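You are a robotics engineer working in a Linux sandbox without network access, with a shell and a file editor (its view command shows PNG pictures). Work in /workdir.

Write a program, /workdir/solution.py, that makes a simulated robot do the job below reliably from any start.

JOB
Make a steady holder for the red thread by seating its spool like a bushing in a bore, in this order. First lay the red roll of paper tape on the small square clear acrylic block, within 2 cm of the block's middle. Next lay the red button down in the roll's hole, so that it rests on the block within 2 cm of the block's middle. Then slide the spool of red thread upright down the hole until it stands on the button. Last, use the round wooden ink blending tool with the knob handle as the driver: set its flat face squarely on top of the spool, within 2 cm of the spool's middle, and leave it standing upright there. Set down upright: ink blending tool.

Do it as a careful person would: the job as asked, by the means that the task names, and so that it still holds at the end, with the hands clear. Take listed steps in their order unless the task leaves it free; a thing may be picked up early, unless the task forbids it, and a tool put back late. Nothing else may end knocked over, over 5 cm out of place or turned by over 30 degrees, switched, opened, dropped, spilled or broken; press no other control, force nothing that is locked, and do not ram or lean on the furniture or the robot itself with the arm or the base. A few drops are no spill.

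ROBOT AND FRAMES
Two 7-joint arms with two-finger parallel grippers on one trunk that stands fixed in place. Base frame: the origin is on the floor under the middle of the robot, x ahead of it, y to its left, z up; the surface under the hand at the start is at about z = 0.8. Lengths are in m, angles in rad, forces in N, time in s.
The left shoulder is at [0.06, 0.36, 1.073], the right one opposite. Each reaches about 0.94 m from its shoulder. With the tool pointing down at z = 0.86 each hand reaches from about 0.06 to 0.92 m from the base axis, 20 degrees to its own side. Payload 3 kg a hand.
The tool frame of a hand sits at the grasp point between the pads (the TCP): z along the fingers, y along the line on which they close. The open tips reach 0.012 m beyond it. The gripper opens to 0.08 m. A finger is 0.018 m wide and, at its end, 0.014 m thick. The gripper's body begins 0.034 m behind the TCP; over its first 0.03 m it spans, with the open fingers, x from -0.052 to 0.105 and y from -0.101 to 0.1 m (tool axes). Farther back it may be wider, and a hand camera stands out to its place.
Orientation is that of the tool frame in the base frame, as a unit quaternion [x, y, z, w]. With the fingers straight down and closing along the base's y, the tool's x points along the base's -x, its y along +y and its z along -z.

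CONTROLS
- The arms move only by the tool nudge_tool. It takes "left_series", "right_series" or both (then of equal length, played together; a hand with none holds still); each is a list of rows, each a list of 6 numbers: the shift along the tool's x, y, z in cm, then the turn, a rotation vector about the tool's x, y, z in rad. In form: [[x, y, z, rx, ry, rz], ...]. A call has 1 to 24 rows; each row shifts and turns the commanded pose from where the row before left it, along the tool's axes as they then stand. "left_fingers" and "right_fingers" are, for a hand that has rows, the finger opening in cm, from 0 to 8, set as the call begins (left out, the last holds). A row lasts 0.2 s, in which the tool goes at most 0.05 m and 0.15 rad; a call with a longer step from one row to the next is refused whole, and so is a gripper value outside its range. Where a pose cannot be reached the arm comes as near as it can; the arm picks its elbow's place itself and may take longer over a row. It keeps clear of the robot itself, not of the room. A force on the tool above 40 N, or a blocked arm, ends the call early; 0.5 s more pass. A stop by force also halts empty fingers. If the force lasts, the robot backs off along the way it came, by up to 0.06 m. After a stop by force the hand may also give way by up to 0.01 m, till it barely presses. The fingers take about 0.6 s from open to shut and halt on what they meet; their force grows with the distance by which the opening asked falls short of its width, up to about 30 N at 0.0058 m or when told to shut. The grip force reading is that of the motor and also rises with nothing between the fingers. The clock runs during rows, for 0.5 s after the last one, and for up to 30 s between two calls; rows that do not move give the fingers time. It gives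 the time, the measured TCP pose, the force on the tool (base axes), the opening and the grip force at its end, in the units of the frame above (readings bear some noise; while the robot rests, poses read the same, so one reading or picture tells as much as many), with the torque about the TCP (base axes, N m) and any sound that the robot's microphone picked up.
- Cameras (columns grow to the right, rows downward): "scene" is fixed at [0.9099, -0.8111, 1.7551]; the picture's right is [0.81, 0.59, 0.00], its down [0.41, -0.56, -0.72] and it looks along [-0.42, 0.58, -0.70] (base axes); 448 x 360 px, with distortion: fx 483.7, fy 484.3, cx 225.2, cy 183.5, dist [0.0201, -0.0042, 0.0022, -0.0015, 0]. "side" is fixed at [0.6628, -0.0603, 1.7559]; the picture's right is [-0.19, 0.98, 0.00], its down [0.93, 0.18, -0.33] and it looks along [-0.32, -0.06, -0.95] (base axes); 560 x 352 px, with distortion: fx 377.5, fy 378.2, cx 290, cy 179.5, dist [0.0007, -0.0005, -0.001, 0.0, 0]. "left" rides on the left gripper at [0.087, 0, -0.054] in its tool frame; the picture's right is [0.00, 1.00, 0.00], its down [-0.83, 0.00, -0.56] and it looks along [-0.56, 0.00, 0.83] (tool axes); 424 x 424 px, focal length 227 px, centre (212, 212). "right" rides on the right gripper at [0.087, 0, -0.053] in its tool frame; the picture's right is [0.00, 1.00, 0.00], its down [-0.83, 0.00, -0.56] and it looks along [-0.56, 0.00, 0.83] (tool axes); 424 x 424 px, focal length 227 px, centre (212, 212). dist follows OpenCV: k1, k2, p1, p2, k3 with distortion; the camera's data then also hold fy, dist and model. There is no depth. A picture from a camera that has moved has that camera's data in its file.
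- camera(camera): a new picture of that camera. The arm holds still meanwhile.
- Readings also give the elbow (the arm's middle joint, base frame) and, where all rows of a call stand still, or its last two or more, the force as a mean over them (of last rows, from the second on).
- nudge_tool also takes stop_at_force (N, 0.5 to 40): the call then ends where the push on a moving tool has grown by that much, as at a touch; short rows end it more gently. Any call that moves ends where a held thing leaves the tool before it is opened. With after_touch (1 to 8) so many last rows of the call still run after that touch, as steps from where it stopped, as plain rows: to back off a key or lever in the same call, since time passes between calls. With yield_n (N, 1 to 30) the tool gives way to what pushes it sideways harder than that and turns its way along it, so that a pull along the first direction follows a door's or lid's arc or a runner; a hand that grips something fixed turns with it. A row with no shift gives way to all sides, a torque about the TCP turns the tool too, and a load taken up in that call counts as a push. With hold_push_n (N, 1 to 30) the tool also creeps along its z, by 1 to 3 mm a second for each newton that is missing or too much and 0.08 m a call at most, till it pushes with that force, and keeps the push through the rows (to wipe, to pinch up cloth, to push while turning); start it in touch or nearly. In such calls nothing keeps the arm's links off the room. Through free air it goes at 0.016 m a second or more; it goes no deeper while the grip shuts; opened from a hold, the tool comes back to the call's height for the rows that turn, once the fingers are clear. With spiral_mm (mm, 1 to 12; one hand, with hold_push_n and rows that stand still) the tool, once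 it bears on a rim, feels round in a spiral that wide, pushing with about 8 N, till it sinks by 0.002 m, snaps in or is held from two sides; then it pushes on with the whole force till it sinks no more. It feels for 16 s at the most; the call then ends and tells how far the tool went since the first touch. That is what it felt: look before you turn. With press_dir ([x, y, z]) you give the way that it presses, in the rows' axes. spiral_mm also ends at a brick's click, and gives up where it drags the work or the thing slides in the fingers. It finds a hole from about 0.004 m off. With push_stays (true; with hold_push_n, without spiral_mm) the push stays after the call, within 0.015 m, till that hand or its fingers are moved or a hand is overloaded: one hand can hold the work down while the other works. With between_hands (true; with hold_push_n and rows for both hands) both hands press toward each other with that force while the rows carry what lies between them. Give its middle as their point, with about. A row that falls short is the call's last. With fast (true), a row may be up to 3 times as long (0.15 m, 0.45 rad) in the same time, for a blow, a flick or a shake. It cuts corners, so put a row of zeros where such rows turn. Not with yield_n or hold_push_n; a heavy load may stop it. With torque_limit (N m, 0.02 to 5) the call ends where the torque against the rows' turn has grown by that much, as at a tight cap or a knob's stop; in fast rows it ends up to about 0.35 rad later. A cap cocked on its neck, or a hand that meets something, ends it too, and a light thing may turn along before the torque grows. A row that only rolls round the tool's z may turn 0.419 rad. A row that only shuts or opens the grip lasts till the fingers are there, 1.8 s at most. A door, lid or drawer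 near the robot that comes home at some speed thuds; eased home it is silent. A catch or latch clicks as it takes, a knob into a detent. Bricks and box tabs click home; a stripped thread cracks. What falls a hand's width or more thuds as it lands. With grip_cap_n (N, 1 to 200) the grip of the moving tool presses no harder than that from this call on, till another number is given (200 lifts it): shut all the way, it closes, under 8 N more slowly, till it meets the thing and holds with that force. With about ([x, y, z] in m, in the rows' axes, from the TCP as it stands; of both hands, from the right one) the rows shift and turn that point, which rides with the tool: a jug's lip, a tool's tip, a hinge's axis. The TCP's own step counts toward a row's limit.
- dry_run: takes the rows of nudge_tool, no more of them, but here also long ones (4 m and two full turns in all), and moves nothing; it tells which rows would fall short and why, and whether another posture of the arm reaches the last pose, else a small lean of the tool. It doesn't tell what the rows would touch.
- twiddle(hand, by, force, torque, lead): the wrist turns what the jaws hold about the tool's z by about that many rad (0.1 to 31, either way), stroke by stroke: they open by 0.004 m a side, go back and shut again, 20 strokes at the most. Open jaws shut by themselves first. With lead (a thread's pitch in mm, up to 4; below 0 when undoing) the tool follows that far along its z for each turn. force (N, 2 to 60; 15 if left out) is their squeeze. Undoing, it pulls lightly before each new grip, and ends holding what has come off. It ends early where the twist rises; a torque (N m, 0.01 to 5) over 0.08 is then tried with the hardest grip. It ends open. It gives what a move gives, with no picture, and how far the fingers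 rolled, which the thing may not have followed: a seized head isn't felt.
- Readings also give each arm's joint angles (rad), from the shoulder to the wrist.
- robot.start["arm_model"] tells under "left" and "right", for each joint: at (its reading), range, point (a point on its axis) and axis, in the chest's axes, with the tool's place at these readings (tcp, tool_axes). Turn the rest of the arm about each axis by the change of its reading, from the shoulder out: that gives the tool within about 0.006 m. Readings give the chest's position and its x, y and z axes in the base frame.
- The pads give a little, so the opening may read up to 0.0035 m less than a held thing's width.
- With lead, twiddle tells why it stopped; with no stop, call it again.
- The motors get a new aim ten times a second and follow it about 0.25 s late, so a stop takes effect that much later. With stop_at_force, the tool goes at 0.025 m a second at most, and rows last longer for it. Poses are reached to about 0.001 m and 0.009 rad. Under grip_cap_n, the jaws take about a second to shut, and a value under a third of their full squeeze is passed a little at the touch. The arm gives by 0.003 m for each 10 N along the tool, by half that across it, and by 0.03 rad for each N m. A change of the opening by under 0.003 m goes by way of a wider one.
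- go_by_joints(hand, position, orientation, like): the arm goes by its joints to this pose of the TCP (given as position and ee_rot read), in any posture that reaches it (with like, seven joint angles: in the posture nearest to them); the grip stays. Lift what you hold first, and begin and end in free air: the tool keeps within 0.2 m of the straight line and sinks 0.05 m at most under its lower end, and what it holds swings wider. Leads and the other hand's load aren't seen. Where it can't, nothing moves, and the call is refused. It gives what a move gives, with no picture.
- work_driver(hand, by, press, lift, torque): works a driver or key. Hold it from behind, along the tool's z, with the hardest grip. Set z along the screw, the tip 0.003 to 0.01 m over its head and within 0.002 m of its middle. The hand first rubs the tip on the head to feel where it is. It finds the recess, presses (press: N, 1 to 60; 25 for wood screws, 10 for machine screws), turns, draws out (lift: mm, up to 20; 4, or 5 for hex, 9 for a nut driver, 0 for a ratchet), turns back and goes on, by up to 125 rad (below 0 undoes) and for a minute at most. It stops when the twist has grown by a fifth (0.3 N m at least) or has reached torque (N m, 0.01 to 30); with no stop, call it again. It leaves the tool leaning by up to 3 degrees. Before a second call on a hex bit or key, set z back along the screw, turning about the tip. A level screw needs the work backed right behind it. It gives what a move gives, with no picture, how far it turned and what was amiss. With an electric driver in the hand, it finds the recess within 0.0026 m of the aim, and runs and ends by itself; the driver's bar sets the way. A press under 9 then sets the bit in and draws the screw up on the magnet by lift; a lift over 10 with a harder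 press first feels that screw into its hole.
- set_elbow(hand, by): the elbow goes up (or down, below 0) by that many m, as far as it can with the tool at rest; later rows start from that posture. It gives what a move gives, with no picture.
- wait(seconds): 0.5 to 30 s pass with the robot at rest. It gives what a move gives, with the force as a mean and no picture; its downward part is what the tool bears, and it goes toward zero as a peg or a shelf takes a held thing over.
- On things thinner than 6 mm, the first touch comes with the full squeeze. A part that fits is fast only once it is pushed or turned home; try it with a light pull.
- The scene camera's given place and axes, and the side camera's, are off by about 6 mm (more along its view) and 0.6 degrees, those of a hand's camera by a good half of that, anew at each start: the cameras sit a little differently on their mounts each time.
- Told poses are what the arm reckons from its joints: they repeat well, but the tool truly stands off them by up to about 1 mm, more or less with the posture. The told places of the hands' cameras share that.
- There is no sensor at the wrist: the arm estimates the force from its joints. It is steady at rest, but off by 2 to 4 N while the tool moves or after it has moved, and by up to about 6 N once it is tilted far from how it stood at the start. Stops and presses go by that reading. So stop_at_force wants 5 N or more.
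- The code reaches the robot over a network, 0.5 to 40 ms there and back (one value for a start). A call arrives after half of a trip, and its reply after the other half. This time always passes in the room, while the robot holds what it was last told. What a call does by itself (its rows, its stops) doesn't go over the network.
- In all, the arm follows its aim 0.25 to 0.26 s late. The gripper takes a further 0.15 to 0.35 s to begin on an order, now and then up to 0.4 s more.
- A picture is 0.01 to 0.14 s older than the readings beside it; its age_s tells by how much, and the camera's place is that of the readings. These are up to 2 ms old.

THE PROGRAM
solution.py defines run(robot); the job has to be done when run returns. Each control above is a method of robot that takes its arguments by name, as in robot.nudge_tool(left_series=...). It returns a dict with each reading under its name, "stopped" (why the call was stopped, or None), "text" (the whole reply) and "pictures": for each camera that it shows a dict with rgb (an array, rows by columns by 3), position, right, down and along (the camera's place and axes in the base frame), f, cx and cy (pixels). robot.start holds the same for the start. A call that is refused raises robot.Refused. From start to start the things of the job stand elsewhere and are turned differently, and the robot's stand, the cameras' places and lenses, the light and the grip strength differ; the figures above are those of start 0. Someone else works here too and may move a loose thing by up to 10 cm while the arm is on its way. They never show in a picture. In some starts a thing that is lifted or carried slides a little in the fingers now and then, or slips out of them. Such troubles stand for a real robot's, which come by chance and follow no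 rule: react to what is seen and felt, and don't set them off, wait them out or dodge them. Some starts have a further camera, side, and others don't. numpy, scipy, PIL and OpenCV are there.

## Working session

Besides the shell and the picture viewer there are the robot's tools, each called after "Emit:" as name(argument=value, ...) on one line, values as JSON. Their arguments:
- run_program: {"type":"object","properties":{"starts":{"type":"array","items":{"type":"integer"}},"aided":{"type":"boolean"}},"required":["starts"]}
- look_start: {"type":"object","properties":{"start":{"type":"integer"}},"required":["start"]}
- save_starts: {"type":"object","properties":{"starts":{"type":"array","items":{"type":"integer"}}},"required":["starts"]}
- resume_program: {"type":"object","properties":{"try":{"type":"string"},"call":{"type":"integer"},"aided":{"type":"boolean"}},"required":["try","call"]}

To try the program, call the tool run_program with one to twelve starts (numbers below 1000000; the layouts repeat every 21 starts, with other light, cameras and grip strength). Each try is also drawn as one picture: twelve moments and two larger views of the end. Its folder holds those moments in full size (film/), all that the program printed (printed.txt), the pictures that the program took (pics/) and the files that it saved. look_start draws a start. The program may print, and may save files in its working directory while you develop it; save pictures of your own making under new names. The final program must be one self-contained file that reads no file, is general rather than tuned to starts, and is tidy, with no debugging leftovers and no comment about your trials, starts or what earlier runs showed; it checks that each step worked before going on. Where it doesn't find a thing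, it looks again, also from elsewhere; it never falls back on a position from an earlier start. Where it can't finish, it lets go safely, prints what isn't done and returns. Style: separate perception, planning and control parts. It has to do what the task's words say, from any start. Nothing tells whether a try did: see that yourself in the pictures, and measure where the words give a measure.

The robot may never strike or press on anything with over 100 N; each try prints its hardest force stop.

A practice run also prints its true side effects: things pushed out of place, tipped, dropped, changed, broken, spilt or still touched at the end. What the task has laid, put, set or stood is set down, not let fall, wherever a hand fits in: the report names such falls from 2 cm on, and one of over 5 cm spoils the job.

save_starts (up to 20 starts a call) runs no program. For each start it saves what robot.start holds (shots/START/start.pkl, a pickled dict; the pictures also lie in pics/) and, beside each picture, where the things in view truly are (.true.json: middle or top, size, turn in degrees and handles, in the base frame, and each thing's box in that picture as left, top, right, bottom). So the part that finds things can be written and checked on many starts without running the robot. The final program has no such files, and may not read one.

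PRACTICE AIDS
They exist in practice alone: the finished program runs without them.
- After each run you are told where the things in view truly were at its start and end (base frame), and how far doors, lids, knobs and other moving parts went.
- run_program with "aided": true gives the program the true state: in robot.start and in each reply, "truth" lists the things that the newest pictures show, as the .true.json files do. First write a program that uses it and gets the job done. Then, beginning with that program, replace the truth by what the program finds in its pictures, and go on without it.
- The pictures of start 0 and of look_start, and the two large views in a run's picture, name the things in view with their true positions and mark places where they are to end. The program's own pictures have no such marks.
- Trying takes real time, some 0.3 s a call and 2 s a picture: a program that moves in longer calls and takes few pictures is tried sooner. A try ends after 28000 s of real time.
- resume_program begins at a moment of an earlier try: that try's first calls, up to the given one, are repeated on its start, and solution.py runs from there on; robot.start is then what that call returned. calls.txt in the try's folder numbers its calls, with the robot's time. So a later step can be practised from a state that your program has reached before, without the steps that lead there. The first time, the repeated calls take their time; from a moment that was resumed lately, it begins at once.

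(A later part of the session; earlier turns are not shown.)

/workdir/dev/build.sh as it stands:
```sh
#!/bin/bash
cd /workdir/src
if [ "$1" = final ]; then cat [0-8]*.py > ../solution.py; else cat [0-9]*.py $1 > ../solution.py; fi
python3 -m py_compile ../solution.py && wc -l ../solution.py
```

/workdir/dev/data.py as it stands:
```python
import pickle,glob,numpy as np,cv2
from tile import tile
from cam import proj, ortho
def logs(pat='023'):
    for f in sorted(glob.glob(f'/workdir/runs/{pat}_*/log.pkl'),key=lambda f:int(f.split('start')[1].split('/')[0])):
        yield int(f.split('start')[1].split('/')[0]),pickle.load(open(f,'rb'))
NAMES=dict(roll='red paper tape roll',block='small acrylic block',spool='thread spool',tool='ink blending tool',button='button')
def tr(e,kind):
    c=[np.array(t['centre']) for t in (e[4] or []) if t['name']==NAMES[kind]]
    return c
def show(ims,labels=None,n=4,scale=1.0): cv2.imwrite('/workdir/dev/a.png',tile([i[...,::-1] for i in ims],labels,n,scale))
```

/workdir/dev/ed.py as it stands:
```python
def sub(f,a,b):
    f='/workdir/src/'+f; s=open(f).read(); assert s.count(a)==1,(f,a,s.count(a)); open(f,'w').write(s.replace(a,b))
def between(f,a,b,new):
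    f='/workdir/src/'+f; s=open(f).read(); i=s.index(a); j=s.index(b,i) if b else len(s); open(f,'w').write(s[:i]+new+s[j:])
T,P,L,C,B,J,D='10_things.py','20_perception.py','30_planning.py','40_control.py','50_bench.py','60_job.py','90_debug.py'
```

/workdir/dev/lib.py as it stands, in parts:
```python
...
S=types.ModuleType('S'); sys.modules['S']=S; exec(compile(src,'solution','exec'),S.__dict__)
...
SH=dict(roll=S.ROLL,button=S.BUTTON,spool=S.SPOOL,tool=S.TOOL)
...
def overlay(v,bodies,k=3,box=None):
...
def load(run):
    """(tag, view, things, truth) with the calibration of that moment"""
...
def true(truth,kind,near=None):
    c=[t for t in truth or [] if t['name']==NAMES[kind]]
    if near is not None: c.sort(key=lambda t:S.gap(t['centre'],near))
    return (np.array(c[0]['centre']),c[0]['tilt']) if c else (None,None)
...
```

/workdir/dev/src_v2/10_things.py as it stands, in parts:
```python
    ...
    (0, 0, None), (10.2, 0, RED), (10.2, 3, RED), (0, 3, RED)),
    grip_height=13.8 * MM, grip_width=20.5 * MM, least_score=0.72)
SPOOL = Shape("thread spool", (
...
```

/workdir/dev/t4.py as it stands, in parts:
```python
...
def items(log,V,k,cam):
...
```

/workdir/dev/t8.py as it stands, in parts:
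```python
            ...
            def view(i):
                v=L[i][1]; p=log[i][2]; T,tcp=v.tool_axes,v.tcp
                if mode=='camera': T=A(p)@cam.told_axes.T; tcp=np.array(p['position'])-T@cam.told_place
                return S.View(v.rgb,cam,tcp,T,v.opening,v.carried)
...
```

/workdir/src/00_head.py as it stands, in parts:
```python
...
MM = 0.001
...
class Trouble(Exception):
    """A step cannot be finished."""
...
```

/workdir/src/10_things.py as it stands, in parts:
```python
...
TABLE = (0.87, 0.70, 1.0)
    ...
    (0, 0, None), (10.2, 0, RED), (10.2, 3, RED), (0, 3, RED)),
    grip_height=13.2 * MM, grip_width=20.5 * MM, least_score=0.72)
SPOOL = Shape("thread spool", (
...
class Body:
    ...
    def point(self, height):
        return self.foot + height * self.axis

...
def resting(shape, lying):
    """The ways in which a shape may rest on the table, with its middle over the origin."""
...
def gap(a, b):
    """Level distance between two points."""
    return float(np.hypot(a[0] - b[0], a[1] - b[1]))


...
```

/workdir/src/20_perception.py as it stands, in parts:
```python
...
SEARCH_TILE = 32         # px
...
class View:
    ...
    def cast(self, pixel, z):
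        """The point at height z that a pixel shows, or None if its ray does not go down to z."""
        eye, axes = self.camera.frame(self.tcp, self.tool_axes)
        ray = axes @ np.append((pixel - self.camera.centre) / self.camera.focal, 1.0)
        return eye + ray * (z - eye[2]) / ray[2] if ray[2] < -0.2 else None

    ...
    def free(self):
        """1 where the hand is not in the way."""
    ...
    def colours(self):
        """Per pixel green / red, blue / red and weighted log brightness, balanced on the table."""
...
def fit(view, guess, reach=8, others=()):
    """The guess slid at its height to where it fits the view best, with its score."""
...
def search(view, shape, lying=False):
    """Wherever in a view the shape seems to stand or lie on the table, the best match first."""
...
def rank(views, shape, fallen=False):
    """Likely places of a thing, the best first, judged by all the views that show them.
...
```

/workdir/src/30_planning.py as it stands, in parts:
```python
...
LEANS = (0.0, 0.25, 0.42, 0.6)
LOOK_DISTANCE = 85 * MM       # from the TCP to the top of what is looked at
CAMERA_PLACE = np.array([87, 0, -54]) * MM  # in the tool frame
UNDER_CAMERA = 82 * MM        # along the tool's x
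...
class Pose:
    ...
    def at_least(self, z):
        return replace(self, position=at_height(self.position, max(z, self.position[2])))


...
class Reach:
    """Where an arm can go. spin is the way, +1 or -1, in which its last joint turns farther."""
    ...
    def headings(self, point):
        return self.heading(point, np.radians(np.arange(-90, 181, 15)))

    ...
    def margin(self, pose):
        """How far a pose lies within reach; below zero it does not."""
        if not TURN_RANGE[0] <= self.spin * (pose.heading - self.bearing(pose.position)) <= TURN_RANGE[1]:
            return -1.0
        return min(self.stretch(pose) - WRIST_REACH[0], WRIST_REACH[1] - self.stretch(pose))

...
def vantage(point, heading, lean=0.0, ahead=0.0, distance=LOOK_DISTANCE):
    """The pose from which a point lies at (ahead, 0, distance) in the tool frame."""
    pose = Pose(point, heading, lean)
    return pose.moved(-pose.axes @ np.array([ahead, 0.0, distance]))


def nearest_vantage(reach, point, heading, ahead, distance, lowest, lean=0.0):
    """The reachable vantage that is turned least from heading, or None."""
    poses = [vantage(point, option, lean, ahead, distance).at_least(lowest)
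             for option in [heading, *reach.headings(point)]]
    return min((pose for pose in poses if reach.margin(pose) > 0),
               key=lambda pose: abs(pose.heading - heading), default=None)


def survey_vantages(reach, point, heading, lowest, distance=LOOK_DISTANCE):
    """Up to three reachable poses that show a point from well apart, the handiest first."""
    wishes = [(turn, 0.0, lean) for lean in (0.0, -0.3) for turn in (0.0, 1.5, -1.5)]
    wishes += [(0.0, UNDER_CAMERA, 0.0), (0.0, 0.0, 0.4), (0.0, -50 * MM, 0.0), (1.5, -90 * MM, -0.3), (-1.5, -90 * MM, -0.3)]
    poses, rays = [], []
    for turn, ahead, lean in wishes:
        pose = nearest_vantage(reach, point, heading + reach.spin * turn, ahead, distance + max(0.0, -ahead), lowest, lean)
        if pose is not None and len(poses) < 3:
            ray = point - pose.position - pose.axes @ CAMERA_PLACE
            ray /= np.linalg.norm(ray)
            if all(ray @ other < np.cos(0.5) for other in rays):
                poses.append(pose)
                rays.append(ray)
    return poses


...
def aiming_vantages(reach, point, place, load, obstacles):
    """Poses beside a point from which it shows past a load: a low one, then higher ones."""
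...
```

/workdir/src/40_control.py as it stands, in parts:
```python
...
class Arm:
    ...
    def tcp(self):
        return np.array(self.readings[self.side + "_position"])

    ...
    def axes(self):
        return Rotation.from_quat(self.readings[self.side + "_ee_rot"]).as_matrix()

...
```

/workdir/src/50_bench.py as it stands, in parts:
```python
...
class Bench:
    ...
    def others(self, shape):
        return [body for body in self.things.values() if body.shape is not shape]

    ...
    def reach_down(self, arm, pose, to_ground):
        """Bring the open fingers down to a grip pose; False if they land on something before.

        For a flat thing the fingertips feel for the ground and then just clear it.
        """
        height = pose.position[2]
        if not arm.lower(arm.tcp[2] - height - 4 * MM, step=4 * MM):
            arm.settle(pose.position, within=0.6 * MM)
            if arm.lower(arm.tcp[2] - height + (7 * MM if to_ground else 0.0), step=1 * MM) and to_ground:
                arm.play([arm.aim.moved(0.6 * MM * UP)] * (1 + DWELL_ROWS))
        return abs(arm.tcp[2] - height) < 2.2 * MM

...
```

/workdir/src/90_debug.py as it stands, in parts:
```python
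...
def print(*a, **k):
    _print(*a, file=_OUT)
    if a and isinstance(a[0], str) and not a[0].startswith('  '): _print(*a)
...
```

```bash
cd /workdir; cat dev/brief.sh; n=$(grep -n "check_roll" runs/032_start0/debug.txt | head -1 | cut -d: -f1); sed -n "$n,$((n+36))p" runs/032_start0/debug.txt | cut -c1-200;  n=$(grep -n "check_roll" runs/032_start7/debug.txt | head -1 | cut -d: -f1); sed -n "$n,$((n+26))p" runs/032_start7/debug.txt | cut -c1-200
```

```text
#!/bin/bash
# brief.sh run [from pattern] [n]
grep -v '^    [0-9]' /workdir/runs/$1/debug.txt | grep -v -E '> (whereabouts|fetch|measure|bring|let_go|release|search_blocks|camcal|calibrate|survey|inspect|leads_in|lose|recover|put_back|plan_transfer|rank_blocks)' | cut -c1-170 | awk -v p="${2:-.}" '$0~p{f=1} f' | head -${3:-60}
  > check_roll None 
  > whereabouts red button[532.3, -374.3, 800.0]s0.70 
  > plan_transfer None 
  > plan_transfer None 
  > plan_transfer None 
  > plan_transfer None 
  > plan_transfer None 
  > plan_transfer None 
  > plan_transfer None 
  > plan_transfer None 
  > plan_transfer None 
  > plan_transfer None 
  > plan_transfer None 
  > plan_transfer None 
  > plan_relay None 
    59 whereabouts/survey l rows 24 t 133.2 p [0.4153, 0.1604, 1.0502] F [-0.9, -0.8, -0.7] w 0.0 
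    60 whereabouts/survey l rows 8 t 135.3 p [0.3593, 0.2003, 1.0794] F [-0.9, 0.3, -1.4] w 0.0 
    61 whereabouts/survey r rows 13 t 138.4 p [0.3596, -0.1998, 1.0797] F [0.1, 2.7, 0.4] w 0.0 
    62 pic 21
    63 pic 22
    64 whereabouts/survey l rows 7 t 140.4 p [0.5189, 0.1999, 1.0796] F [-1.3, 0.7, -0.7] w 0.0 
    65 whereabouts/survey r rows 7 t 142.3 p [0.5198, -0.1999, 1.0785] F [0.9, 1.0, 1.2] w 0.0 
    66 pic 23
    67 pic 24
    68 whereabouts/survey l rows 7 t 144.2 p [0.6791, 0.2002, 1.0795] F [-1.0, -0.1, -1.9] w 0.0 
    69 whereabouts/survey r rows 7 t 146.2 p [0.6793, -0.2, 1.078] F [1.7, 2.4, 0.7] w 0.0 
    70 pic 25
    71 pic 26
  > rank [red button[530.2, -374.6, 800.0]s0.70, red button[669.6, -59.5, 800.0]s0.56] 
  > leads_in [red button[530.2, -374.6, 800.0]s0.70] 
  > survey None 
  > whereabouts red button[530.2, -374.6, 800.0]s0.70 
  > plan_transfer None 
  > plan_transfer None 
  > plan_transfer None 
  > plan_transfer None 
  > plan_transfer None 
  > check_roll None 
  > whereabouts red button[565.3, -232.0, 800.0]s0.82 
  > plan_transfer None 
  > plan_transfer None 
  > plan_transfer None 
  > plan_transfer None 
  > plan_transfer None 
  > plan_transfer None 
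  > plan_transfer None 
  > plan_transfer None 
  > plan_transfer None 
  > plan_transfer None 
  > plan_transfer None 
  > plan_transfer None 
  > plan_transfer None 
  > plan_transfer None 
  > plan_transfer None 
  > plan_relay None 
    86 whereabouts/survey l rows 24 t 186.8 p [0.4172, 0.1751, 1.0541] F [1.3, 0.3, -1.1] w 0.0 
    87 whereabouts/survey l rows 7 t 188.7 p [0.3583, 0.1995, 1.0779] F [1.3, 0.7, -1.0] w 0.0 
    88 whereabouts/survey r rows 13 t 191.8 p [0.3596, -0.2001, 1.0789] F [-0.2, 0.3, -0.6] w 0.0 
    89 pic 30
    90 pic 31
    91 whereabouts/survey l rows 7 t 193.8 p [0.5183, 0.1995, 1.0784] F [0.8, 0.9, 0.1] w 0.0 
    92 whereabouts/survey r rows 7 t 195.7 p [0.5197, -0.1994, 1.0783] F [1.4, 0.4, -1.8] w 0.0 
    93 pic 32
    94 pic 33
```

```bash
cd /workdir/dev; python3 - <<'E'
from ed import *
sub(T,"grip_height=13.2 * MM","grip_height=13.8 * MM")
sub(B,"return abs(arm.tcp[2] - height) < 2.2 * MM","return -3.5 * MM < arm.tcp[2] - height < 2 * MM")
E
./build.sh
```

```text
1696 ../solution.py
```

Emit:
run_program(starts=[0,7], aided=true)

```text
start 0: the program ran to its end; ended at 317 s after 169 calls; force stops 0; side effects: none; picture: runs/033_start0/film.png
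truly, at the start (base frame, m): red paper tape roll middle [0.353, -0.225, 0.807], turned -166.0 degrees; small acrylic block middle [0.662, -0.058, 0.809], turned -75.0 degrees; button middle [0.532, -0.38, 0.802], turned 92.0 degrees; thread spool middle [0.443, 0.155, 0.821], turned 37.0 degrees; ink blending tool middle [0.366, 0.137, 0.832], turned 111.0 degrees; large acrylic block middle [0.605, 0.225, 0.806], turned -82.0 degrees; cream note card middle [0.705, 0.225, 0.8], turned -87.0 degrees; white background card middle [0.62, 0.35, 0.8], turned -94.0 degrees; blue ink pad lid middle [0.805, 0.225, 0.812], turned -95.0 degrees; blue ink pad middle [0.805, 0.225, 0.807], turned -95.0 degrees; button middle [0.505, -0.25, 0.802], turned -90.0 degrees; noel stamp middle [0.785, 0.32, 0.813], turned -100.0 degrees; teal sparkle pen middle [0.577, -0.415, 0.806], turned 92.0 degrees; fine-tip glue bottle middle [0.505, -0.45, 0.812], turned -90.0 degrees; glue nozzle middle [0.545, -0.45, 0.812], turned -90.0 degrees; silver sparkle pen middle [0.614, -0.418, 0.806], turned 95.0 degrees
truly, at the end (base frame, m): red paper tape roll middle [0.665, -0.057, 0.822], turned 133.0 degrees; small acrylic block middle [0.663, -0.058, 0.809], turned -75.0 degrees; button middle [0.665, -0.058, 0.816], turned -149.0 degrees; thread spool middle [0.665, -0.057, 0.85], turned -19.0 degrees; ink blending tool middle [0.665, -0.057, 0.904], turned 169.0 degrees; fine-tip glue bottle middle [0.505, -0.45, 0.812], turned -90.0 degrees; art brush middle [0.565, 0.57, 0.805], turned -88.0 degrees; glue nozzle middle [0.545, -0.45, 0.812], turned -90.0 degrees; medium snowflake die middle [0.595, -0.575, 0.8], turned -90.0 degrees; gold glitter card middle [0.595, -0.68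, 0.8], turned -86.0 degrees; die press crank middle [0.697, -0.695, 0.926], turned to 0.0 degrees (shut 0.0, open 1440.0); teal pen cap middle [0.579, -0.47, 0.806], turned 92.0 degrees; red square card middle [0.595, -0.785, 0.8], turned -93.0 degrees; silver pen cap middle [0.619, -0.474, 0.806], turned 95.0 degrees
truly, parts that move: die press crank turns from 0 (shut) to 1440 (open) degrees: 0 at the start, 0 to 0 on the way, 0 at the end
Not done: the spool does not stand on the button: its flange stuck 12 mm above it under a push of 15 N
cpu 48

start 7: the program ran to its end; ended at 1877 s after 588 calls; force stops 0; side effects: none; picture: runs/033_start7/film.png
truly, at the start (base frame, m): red paper tape roll middle [0.598, 0.025, 0.807], turned 89.0 degrees; small acrylic block middle [0.862, 0.042, 0.809], turned -75.0 degrees; button middle [0.57, -0.231, 0.802], turned 48.0 degrees; thread spool middle [0.627, 0.212, 0.821], turned -163.0 degrees; ink blending tool middle [0.536, 0.088, 0.832], turned -68.0 degrees; button middle [0.705, -0.15, 0.802], turned -90.0 degrees; fine-tip glue bottle middle [0.705, -0.35, 0.812], turned -90.0 degrees; glue nozzle middle [0.745, -0.35, 0.812], turned -90.0 degrees; teal sparkle pen middle [0.777, -0.315, 0.806], turned 92.0 degrees; silver sparkle pen middle [0.814, -0.318, 0.806], turned 95.0 degrees; teal pen cap middle [0.779, -0.37, 0.806], turned 92.0 degrees; gold sparkle pen middle [0.851, -0.322, 0.806], turned 98.0 degrees; silver pen cap middle [0.819, -0.374, 0.806], turned 95.0 degrees; wax picker middle [0.885, -0.297, 0.804], turned -3.0 degrees; large acrylic block middle [0.805, 0.325, 0.806], turned -82.0 degrees; gold pen cap middle [0.858, -0.377, 0.806], turned 98.0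 degrees
truly, at the end (base frame, m): red paper tape roll middle [0.864, 0.046, 0.822], turned -82.0 degrees; small acrylic block middle [0.864, 0.041, 0.809], turned -75.0 degrees; button middle [0.864, 0.044, 0.816], turned 58.0 degrees; thread spool middle [0.864, 0.046, 0.85], turned -4.0 degrees; ink blending tool middle [0.536, 0.088, 0.832], turned -68.0 degrees
Trouble: the thread spool does not stand where it was set
Trouble: the thread spool could not be picked up
Trouble: the thread spool does not stand where it was set
Trouble: the thread spool does not stand where it was set
Trouble: the thread spool could not be picked up
Trouble: the thread spool does not stand where it was set
Not done: slide the spool into the roll's hole
Not done: stand the blending tool on the spool
cpu 1189
```

```bash
cd /workdir; dev/brief.sh 033_start0 "lay_roll" 60; echo; dev/brief.sh 033_start7 "check_button" 40; grep -n "set_down/lower\|push\|reach_down" runs/033_start0/debug.txt | cut -c1-130
```

```text
  > lay_roll None 
      TRUE roll [ 0.664 -0.058  0.822] 0
  > triangulate tape roll[664.0, -58.3, 813.6]s0.90 
  > check_roll None 
  > recognise thread spool[445.9, 152.4, 800.0]s0.98 
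  > recognise thread spool[442.4, 151.4, 800.0]s0.93 
  > recognise thread spool[440.2, 151.8, 800.0]s0.98 
  > recognise thread spool[439.3, 155.8, 800.0]s0.91 
  > recognise thread spool[441.1, 158.1, 800.0]s0.99 
  > recognise thread spool[445.4, 157.7, 800.0]s0.99 
  > triangulate red button[532.3, -380.0, 799.3]s0.98 
  > reach_down True 
  > grasp True 
      TRUE btn [ 0.637 -0.004  0.833] 0
  HAND red button true-believed (tool mm) [-0.4  0.3 -0.6] tilt 0
  > fit_load red button[637.8, -4.7, 830.9]ax[-0.01, -0.002, 1.0]s0.93 
  > lay_button None 
      TRUE btn [ 0.665 -0.058  0.816] 0
  > button_in_hole True 
  > check_button None 
  > triangulate thread spool[443.1, 154.9, 799.6]s0.98 
  > reach_down True 
  > grasp True 
      TRUE spool [ 0.639 -0.004  0.852] 0
  HAND thread spool true-believed (tool mm) [ 0.5 -0.2 -0.2] tilt 0
  > fit_load thread spool[638.8, -4.1, 830.2]ax[-0.016, 0.017, 1.0]s0.98 
  > set_down thread spool[664.1, -57.9, 828.6]s1.00 
      TRUE spool [ 0.664 -0.058  0.85 ] 2
  HAND thread spool true-believed (tool mm) [ 0.7  0.2 27.5] tilt 0
  HAND thread spool true-believed (tool mm) [-0.   0.1 -0.5] tilt 2
  > fit_landed [tape roll[664.5, -58.4, 813.6]s0.95, thread spool[664.3, -58.0, 828.6]ax[0.003, -0.012, 1.0]s0.98] 
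  > set_down thread spool[665.0, -58.3, 828.6]s1.00 
      TRUE spool [ 0.664 -0.058  0.85 ] 1
  HAND thread spool true-believed (tool mm) [-0.3  0.8 28.1] tilt 0
  HAND thread spool true-believed (tool mm) [-0.8  0.6  0.1] tilt 1
  > fit_landed [tape roll[665.0, -58.4, 813.6]s0.95, thread spool[665.0, -58.2, 828.6]ax[-0.004, -0.005, 1.0]s0.98] 
  > set_onto None 
  > seat_spool None 
      TRUE roll [ 0.665 -0.058  0.822] 0
      TRUE block [ 0.663 -0.058  0.809] 0
      TRUE spool [ 0.665 -0.058  0.85 ] 1
  > triangulate thread spool[664.9, -58.0, 828.2]s0.99 
  > fit_stack [tape roll[665.0, -57.8, 813.2]s0.95, thread spool[664.4, -57.6, 828.3]ax[0.017, -0.017, 1.0]s0.99] 
  > check_spool None 
  > triangulate blending tool[366.0, 136.7, 799.5]s0.85 
  > reach_down True 
  > grasp True 
      TRUE tool [ 0.639 -0.004  0.861] 0
  HAND blending tool true-believed (tool mm) [-0.1 -0.3  0.1] tilt 0
  > fit_load blending tool[639.4, -5.5, 829.6]ax[-0.012, 0.017, 1.0]s0.91 
  > set_down blending tool[665.6, -58.2, 870.9]s1.00 
      TRUE roll [ 0.665 -0.057  0.822] 0
      TRUE tool [ 0.665 -0.057  0.904] 1
  HAND blending tool true-believed (tool mm) [-1.4 -0.   0.9] tilt 1
  > fit_landed [thread spool[664.8, -57.7, 828.3]ax[0.017, -0.017, 1.0]s0.96, blending tool[665.1, -57.3, 870.9]ax[-0.006, 0.011, 1.0]s0.91] 
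  > set_onto None 
  > stand_tool None 
      TRUE spool [ 0.665 -0.057  0.85 ] 1
  > triangulate blending tool[665.1, -56.9, 871.1]s0.98 
  > check_tool None 

  > check_button None 
  > triangulate thread spool[627.1, 211.9, 800.4]s0.98 
  > reach_down True 
  > grasp True 
      TRUE spool [0.807 0.068 0.852] 0
  HAND thread spool true-believed (tool mm) [ 0.2 -0.  -0.7] tilt 0
  > fit_load thread spool[806.6, 67.7, 827.6]ax[-0.01, 0.006, 1.0]s0.94 
  > set_down thread spool[863.3, 44.7, 828.7]s1.00 
      TRUE spool [0.864 0.045 0.85 ] 1
  HAND thread spool true-believed (tool mm) [-10.9  -0.1  23.7] tilt 0
  HAND thread spool true-believed (tool mm) [ 1.4 -0.7 -1.5] tilt 1
  > fit_landed [tape roll[864.0, 44.4, 813.7]s0.96, thread spool[863.9, 44.6, 828.7]ax[0.0, -0.015, 1.0]s0.94] 
  > set_onto None 
  > seat_spool None 
      TRUE block [0.863 0.042 0.809] 0
      TRUE spool [0.863 0.045 0.85 ] 0
  > triangulate None 
  !! inspect the thread spool does not stand where it was set
  !! check_spool the thread spool does not stand where it was set
  !! go_on the thread spool does not stand where it was set
Trouble: the thread spool does not stand where it was set
  > take_stock None 
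  > rank [thread spool[861.5, 46.1, 829.0]s0.71, thread spool[850.5, -3.7, 813.8]ax[0.98, 0.199, 0.0]s0.68, thread spool[879.7, 39.2, 814.0]s0.64, thread spool[826.4, 37.
  > plan_righting [None, None] 
  > triangulate None 
  > triangulate None 
  > triangulate None 
  > rank [thread spool[791.1, -337.8, 829.0]s0.56, thread spool[821.7, -356.3, 814.0]s0.53, thread spool[836.0, -365.0, 807.0]s0.52, thread spool[850.3, -373.6, 800.0]s0.
  > triangulate None 
  > rank [thread spool[871.7, 38.9, 807.0]s0.70, thread spool[831.5, 35.7, 820.8]ax[0.999, -0.05, 0.0]s0.64, thread spool[747.4, -609.2, 820.8]ax[-0.411, 0.912, 0.0]s0.55
  > rank [thread spool[865.5, 45.0, 829.0]s0.72, thread spool[879.2, 37.1, 814.0]s0.71, thread spool[893.6, 67.4, 800.0]s0.67, thread spool[874.7, 60.7, 807.0]s0.67, thre
  > triangulate None 
  > rank [thread spool[885.0, 37.8, 807.0]s0.73, thread spool[861.4, 46.2, 829.0]s0.67, thread spool[870.8, 25.2, 814.0]s0.57, thread spool[782.4, -161.7, 820.8]ax[-0.05,
  > triangulate None 
  > triangulate None 
  > rank [thread spool[876.4, 37.5, 814.0]s0.65, thread spool[862.5, 44.5, 814.0]s0.65, thread spool[981.7, 251.9, 820.8]ax[0.0, 1.0, 0.0]s0.62, thread spool[959.2, 254.3
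  > triangulate None 
  > triangulate thread spool[861.3, 49.5, 826.3]ax[0.146, -0.196, 0.97]s0.95 
  > plan_relay None 
  > plan_relay None 
78:    41 reach_down/lower l rows 4 t 97.5 p [0.3533, -0.2248, 0.8219] F [0.0, 0.9, -0.3] w 0.056 
79:    42 reach_down/lower l rows 4 t 98.8 p [0.3533, -0.2251, 0.8182] F [0.2, -0.7, 0.7] w 0.056 
80:  > reach_down True 
95:    50 set_down/lower l rows 21 t 114.4 p [0.6636, -0.0582, 0.8325] F [-0.5, -0.5, 0.5] w 0.04 stopped in row 8 (left hand): th
152:    82 reach_down/lower r rows 2 t 170.8 p [0.5319, -0.3801, 0.818] F [0.0, 1.7, 2.3] w 0.0362 
153:    83 reach_down/lower r rows 12 t 173.2 p [0.5317, -0.3802, 0.8125] F [0.2, 1.0, 2.6] w 0.0362 stopped in row 9 (right hand)
154:    84 grasp/reach_down r rows 4 t 174.4 p [0.5317, -0.3802, 0.8125] F [0.1, 0.9, 2.3] w 0.0362 
155:  > reach_down True 
197:    109 reach_down/lower r rows 6 t 215.1 p [0.4432, 0.1545, 0.8462] F [0.9, 1.8, 1.4] w 0.043 
198:    110 reach_down/lower r rows 6 t 216.8 p [0.4433, 0.1546, 0.8404] F [1.0, 1.9, 1.2] w 0.043 
199:  > reach_down True 
216:    120 set_down/lower r rows 21 t 235.1 p [0.6645, -0.0585, 0.8689] F [-1.0, 2.1, 1.1] w 0.0267 stopped in row 11 (right hand
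226:    124 set_down/lower r rows 21 t 240.7 p [0.665, -0.0586, 0.8691] F [-0.3, 1.6, 3.3] w 0.0267 stopped in row 10 (right hand)
234:    126 push/lower r rows 23 t 243.5 p [0.6653, -0.0578, 0.8689] F [-0.4, 0.5, 2.9] w 0.0267 stopped in row 11 (right hand): t
268:    144 reach_down/lower r rows 8 t 272.9 p [0.366, 0.1373, 0.8577] F [-0.7, 1.4, 0.8] w 0.0355 
269:    145 reach_down/settle r rows 4 t 274.2 p [0.3659, 0.1373, 0.8578] F [-0.6, 1.4, 0.8] w 0.0355 
270:    146 reach_down/settle r rows 4 t 275.5 p [0.3668, 0.1366, 0.8578] F [-0.2, 1.5, 0.4] w 0.0355 
271:    147 reach_down/settle r rows 4 t 276.8 p [0.3659, 0.1359, 0.8576] F [0.1, 1.2, 0.3] w 0.0355 
272:    148 reach_down/settle r rows 4 t 278.1 p [0.3654, 0.1368, 0.8576] F [-0.1, 1.1, 0.1] w 0.0355 
273:    149 reach_down/lower r rows 4 t 279.5 p [0.366, 0.137, 0.854] F [0.7, 1.5, 1.0] w 0.0355 
274:  > reach_down True 
291:    159 set_down/lower r rows 21 t 298.9 p [0.6655, -0.0577, 0.9255] F [1.5, 1.3, 2.2] w 0.019 stopped in row 10 (right hand):
321:Not done: the spool does not stand on the button: its flange stuck 12 mm above it under a push of 15 N
```

```bash
cd /workdir/dev; cat > t13.py <<'E'
from lib import *
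L=load('033_start7')
idx=[i for i,e in enumerate(L) if 'inspect' in e[0]][:6]; ims=[]
for i in idx:
    tag,v,th,tr=L[i]; print(i,tag,v.tcp,v.eye)
    b=th['tape roll'] if i<25 else th['thread spool']
    ims.append(cv2.resize(overlay(v,[b],2),(500,500)))
    f=S.fit(v,b,14,[x for x in th.values() if x.shape is not b.shape]); print(b.foot*1000,f.foot*1000,f.score)
show(ims,n=3)
E
python3 t13.py
```

```text
19 55 inspect/measure [0.85 0.06 0.91] [0.78 0.14 0.93]
[863.2   44.41 812.  ] [864.48  43.53 812.  ] 0.8930413722991943
20 57 inspect/measure [0.79 0.07 0.91] [0.87 0.04 0.96]
[863.2   44.41 812.  ] [863.16  45.02 812.  ] 0.8908693790435791
40 132 inspect/measure [0.85 0.07 0.95] [0.79 0.14 0.98]
[864.3   45.05 828.31] [864.32  45.16 828.31] 0.9885269999504089
41 134 inspect/measure [0.79 0.08 0.95] [0.87 0.05 1.01]
[864.3   45.05 828.31] [862.35  50.38 828.31] 0.03754623234272003
129 342 inspect/measure [0.85 0.06 0.95] [0.78 0.14 0.98]
[863.2   44.32 828.61] [863.    45.31 828.61] 0.9903658032417297
130 344 inspect/measure [0.78 0.07 0.95] [0.87 0.04 1.01]
[863.2   44.32 828.61] [863.07  47.09 828.61] 0.006499515380710363
```

View /workdir/dev/a.png

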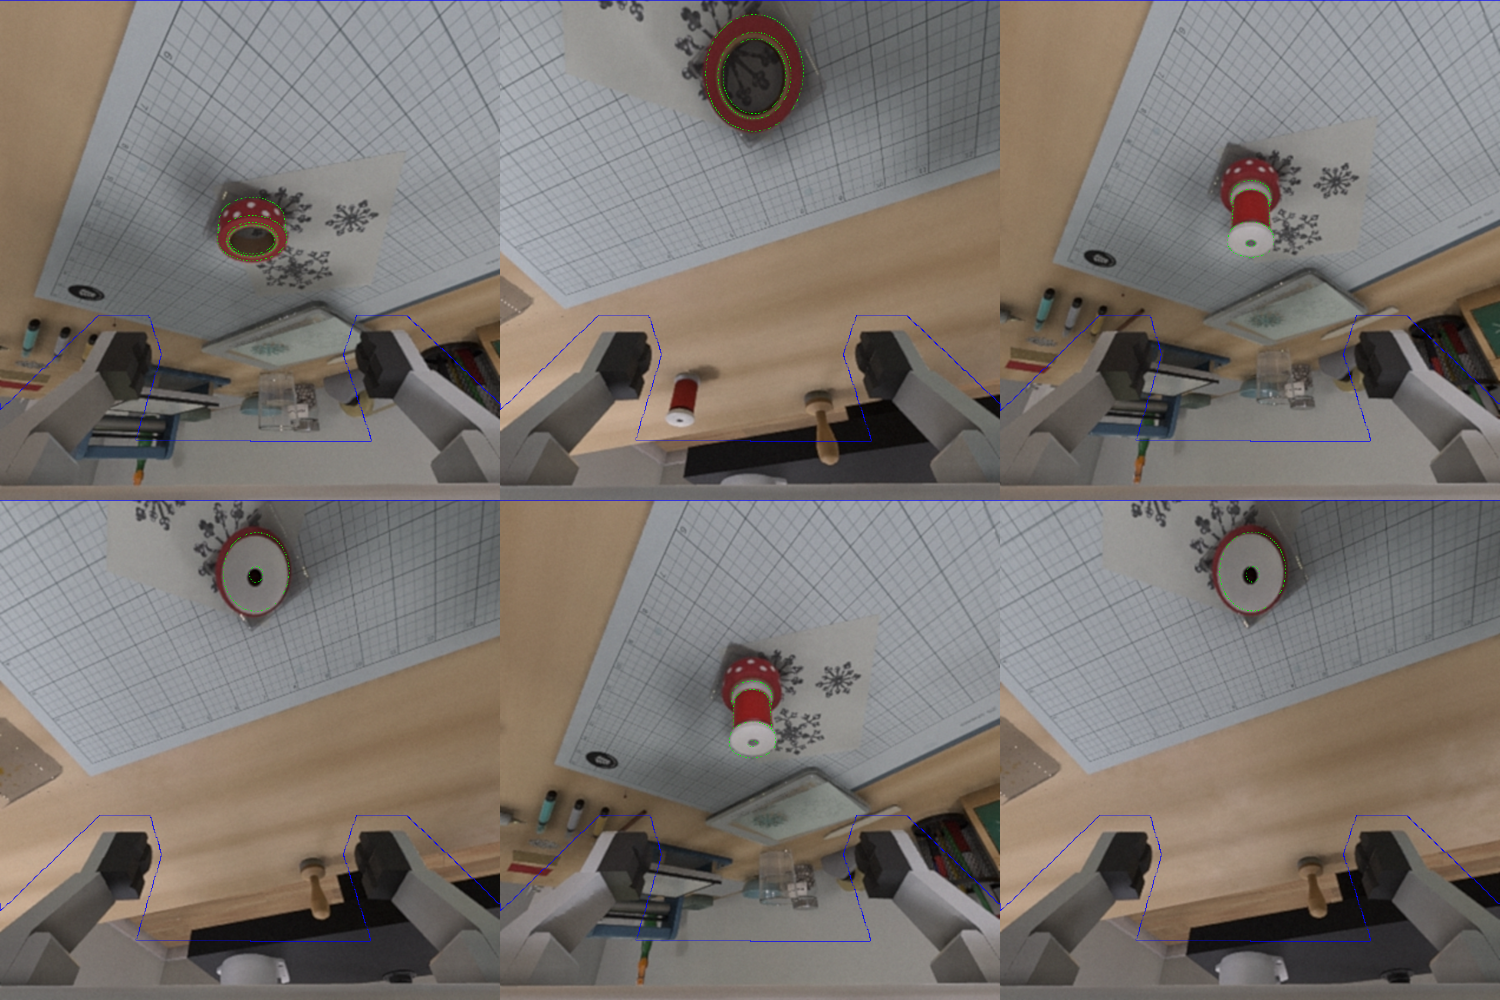

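```bash
cd /workdir/dev; python3 - <<'E'
from ed import *
sub(L,"wishes += [(0.0, UNDER_CAMERA, 0.0), (0.0, 0.0, 0.4), (0.0, -50 * MM, 0.0), (1.5, -90 * MM, -0.3), (-1.5, -90 * MM, -0.3)]",
"wishes += [(0.0, 0.0, 0.4), (0.0, -50 * MM, 0.0), (1.5, -90 * MM, -0.3), (-1.5, -90 * MM, -0.3), (0.0, UNDER_CAMERA, 0.0)]")
E
cat > t14.py <<'E'
from lib import *
import cProfile,pstats
R=S.Reach(np.array([0.06,0.36,1.073]),-1.0)
for z,lo in ((0.829,0.89),(0.871,0.895),(0.936,0.96)):
    pt=np.array([0.8637,0.0413,z])
    for p in S.survey_vantages(R,pt,-3.52,lo):
        ray=pt-p.position-p.axes@S.CAMERA_PLACE
        print(z,p.position*1000,round(p.heading,2),p.lean,round(R.margin(p)*1000),np.degrees(np.arccos(-ray[2]/np.linalg.norm(ray))).round())
L=load('033_start7'); vs=[e[1] for e in L[:6]]
pr=cProfile.Profile(); pr.enable(); print([(b.foot,b.score) for b in S.rank(vs[:2],S.SPOOL,True)]); pr.disable()
pstats.Stats(pr).sort_stats('cumtime').print_stats(16)
E
python3 t14.py | cut -c1-160
```

```text
0.829 [848.11  60.99 910.2 ] -0.9 -0.3 2 49.0
0.829 [832.94  53.53 907.29] -3.52 0.4 38 9.0
0.871 [848.11  60.99 952.2 ] -0.9 -0.3 0 49.0
0.871 [832.94  53.53 949.29] -3.52 0.4 37 9.0
0.936 [ 843.54   56.29 1017.2 ] -0.64 -0.3 1 49.0
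0.936 [ 832.94   53.53 1014.29] -3.52 0.4 31 9.0
[]
         1645680 function calls (1632783 primitive calls) in 16.036 seconds

   Ordered by: cumulative time
   List reduced from 191 to 16 due to restriction <16>

   ncalls  tottime  percall  cumtime  percall filename:lineno(function)
        1    0.000    0.000   16.036   16.036 solution:519(rank)
        4    0.037    0.009   16.034    4.008 solution:449(search)
     3018    0.202    0.000   12.601    0.004 solution:391(best_shift)
     3018   12.068    0.004   12.068    0.004 {matchTemplate}
      268    0.010    0.000    4.386    0.016 solution:425(fit)
     3286    0.182    0.000    2.730    0.001 solution:350(__init__)
        5    0.000    0.000    2.640    0.528 solution:467(distinct)
9935/7535    0.019    0.000    2.632    0.000 {built-in method builtins.sorted}
      164    0.001    0.000    2.617    0.016 solution:464(<genexpr>)
68252/57755    0.041    0.000    1.830    0.000 {built-in method builtins.max}
       24    0.000    0.000    1.777    0.074 solution:438(align)
      144    0.001    0.000    1.775    0.012 solution:441(<genexpr>)
     3286    0.027    0.000    1.405    0.000 solution:370(draw)
     6572    0.313    0.000    0.996    0.000 solution:313(visible_bands)
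     3286    0.258    0.000    0.730    0.000 solution:326(paint)
    20460    0.327    0.000    0.327    0.000 {method 'reduce' of 'numpy.ufunc' objects}
```

```bash
cd /workdir/dev; python3 - <<'E'
from ed import *
between(L,'def nearest_vantage(','def aiming_vantages(','''def vantages(reach, point, heading, lean, ahead, distance, lowest):
    """The reachable vantages on a point, from the given heading and all others."""
    poses = (vantage(point, option, lean, ahead, distance).at_least(lowest) for option in [heading, *reach.headings(point)])
    return [pose for pose in poses if reach.margin(pose) > 0]


def survey_vantages(reach, point, heading, lowest, distance=LOOK_DISTANCE):
    """Up to three reachable poses that show a point aslant and from well apart, the handiest first."""
    options = []
    for lean, ahead in product((0.0, -0.3, 0.4), (0.0, -50 * MM, -90 * MM, UNDER_CAMERA)):
        for pose in vantages(reach, point, heading, lean, ahead, distance + max(0.0, -ahead) / 2, lowest):
            ray = pose.position + pose.axes @ CAMERA_PLACE - point
            ray /= np.linalg.norm(ray)
            cost = 0.3 * abs(pose.heading - heading) + 3 * abs(lean) + 15 * abs(ahead) + 10 * max(0.0, 0.4 - np.arccos(ray[2]))
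            options.append((cost, pose, ray))
    poses = []
    while options and len(poses) < 3:
        _, pose, taken = min(options, key=lambda option: option[0])
        poses.append(pose)
        apart = [np.arccos(min(1.0, ray @ taken)) for _, _, ray in options]
        options = [(cost + 8 * max(0.0, 0.72 - angle), pose, ray)
                   for (cost, pose, ray), angle in zip(options, apart) if angle > 0.45]
    return poses


def overhead_vantage(reach, point, heading, lowest):
    """A reachable pose with the camera straight over a point."""
    for lean in LEANS:
        poses = vantages(reach, point, heading, lean, CAMERA_PLACE[0] - 0.14 * np.tan(lean), LOOK_DISTANCE, lowest)
        if poses:
            return min(poses, key=lambda pose: abs(pose.heading - heading))
    raise Trouble(f"no camera can be brought over {point.round(3)}")


''')
between(P,'def search(view','        middle = view.cast(np.array([column','''def search(view, shape, lying=False):
    """Wherever in a view the shape seems to stand or lie on the table, the best match first."""
    rows, columns = view.free.shape
    warmest = min(colour[1] for _, _, colour in shape.outline[1:])
    warm = (view.colours[..., 1] < 0.3 * warmest + 0.7 * TABLE[1]) & (view.free > 0)
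    promising = cv2.dilate(warm.astype(np.uint8), np.ones((2 * SEARCH_TILE,) * 2))
    hits = []
    for row, column, stance in product(range(SEARCH_TILE // 2, rows, SEARCH_TILE),
                                       range(SEARCH_TILE // 2, columns, SEARCH_TILE), resting(shape, lying)):
        if not promising[row, column]:
            continue
''')
E
python3 t14.py | cut -c1-160 | head -14; cat > t15.py <<'E'
from lib import *
import time
for run in ['030_start1','030_start4','030_start5','030_start6','033_start7','030_start8','033_start0','032_start9']:
    L=load(run); vs=[e[1] for e in L[:6]]; tr=sum([e[3] or [] for e in L[:6]],[]); out=[]; t=time.time()
    for k,sh in SH.items():
        r=S.rank(vs,sh); out.append(f"{k} "+' '.join(f"{S.gap(b.foot,true(tr,k,b.foot)[0])*1000:.0f}/{b.score:.2f}" for b in r[:2]))
    print(run,' | '.join(out),round(time.time()-t,1))
E
python3 t15.py
```

```text
0.829 [848.11  60.99 910.2 ] -0.9 -0.3 2 49.0
0.829 [838.85  37.64 910.2 ] 0.15 -0.3 2 49.0
0.829 [866.69  40.11 949.79] -3.52 0.4 1 17.0
0.871 [848.11  60.99 952.2 ] -0.9 -0.3 0 49.0
0.871 [838.85  37.64 952.2 ] 0.15 -0.3 0 49.0
0.871 [832.94  53.53 949.29] -3.52 0.4 37 9.0
0.936 [ 843.54   56.29 1017.2 ] -0.64 -0.3 1 49.0
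0.936 [ 790.01    9.46 1026.31] 0.41 -0.3 10 57.0
0.936 [ 832.94   53.53 1014.29] -3.52 0.4 31 9.0
[]
         939245 function calls (926411 primitive calls) in 7.941 seconds

   Ordered by: cumulative time
   List reduced from 193 to 16 due to restriction <16>
030_start1 roll 8/0.85 | button 5/0.86 352/0.59 | spool 8/0.87 408/0.59 | tool 10/0.77 519/0.56 13.2
030_start4 roll 7/0.82 | button 3/0.82 | spool 3/0.81 242/0.63 | tool 7/0.76 465/0.57 14.4
030_start5 roll 5/0.81 | button 5/0.87 511/0.69 | spool 2/0.82 619/0.56 | tool 5/0.73 404/0.57 12.5
030_start6 roll 5/0.78 | button 4/0.73 | spool 4/0.80 669/0.56 | tool 4/0.67 668/0.57 14.0
033_start7 roll 0/0.83 | button 3/0.82 377/0.62 | spool 0/0.81 448/0.55 | tool 7/0.77 480/0.55 15.7
030_start8 roll 2/0.82 | button 4/0.82 267/0.69 | spool 3/0.89 518/0.56 | tool 5/0.78 461/0.57 15.8
033_start0 roll 5/0.80 | button 6/0.67 | spool 2/0.81 641/0.52 | tool 2/0.76 599/0.63 12.7
032_start9 roll 8/0.77 | button 3/0.80 381/0.61 | spool 3/0.86 438/0.63 | tool 3/0.64 714/0.58 15.7
```

```bash
cd /workdir/dev; ./build.sh
```

```text
1704 ../solution.py
```

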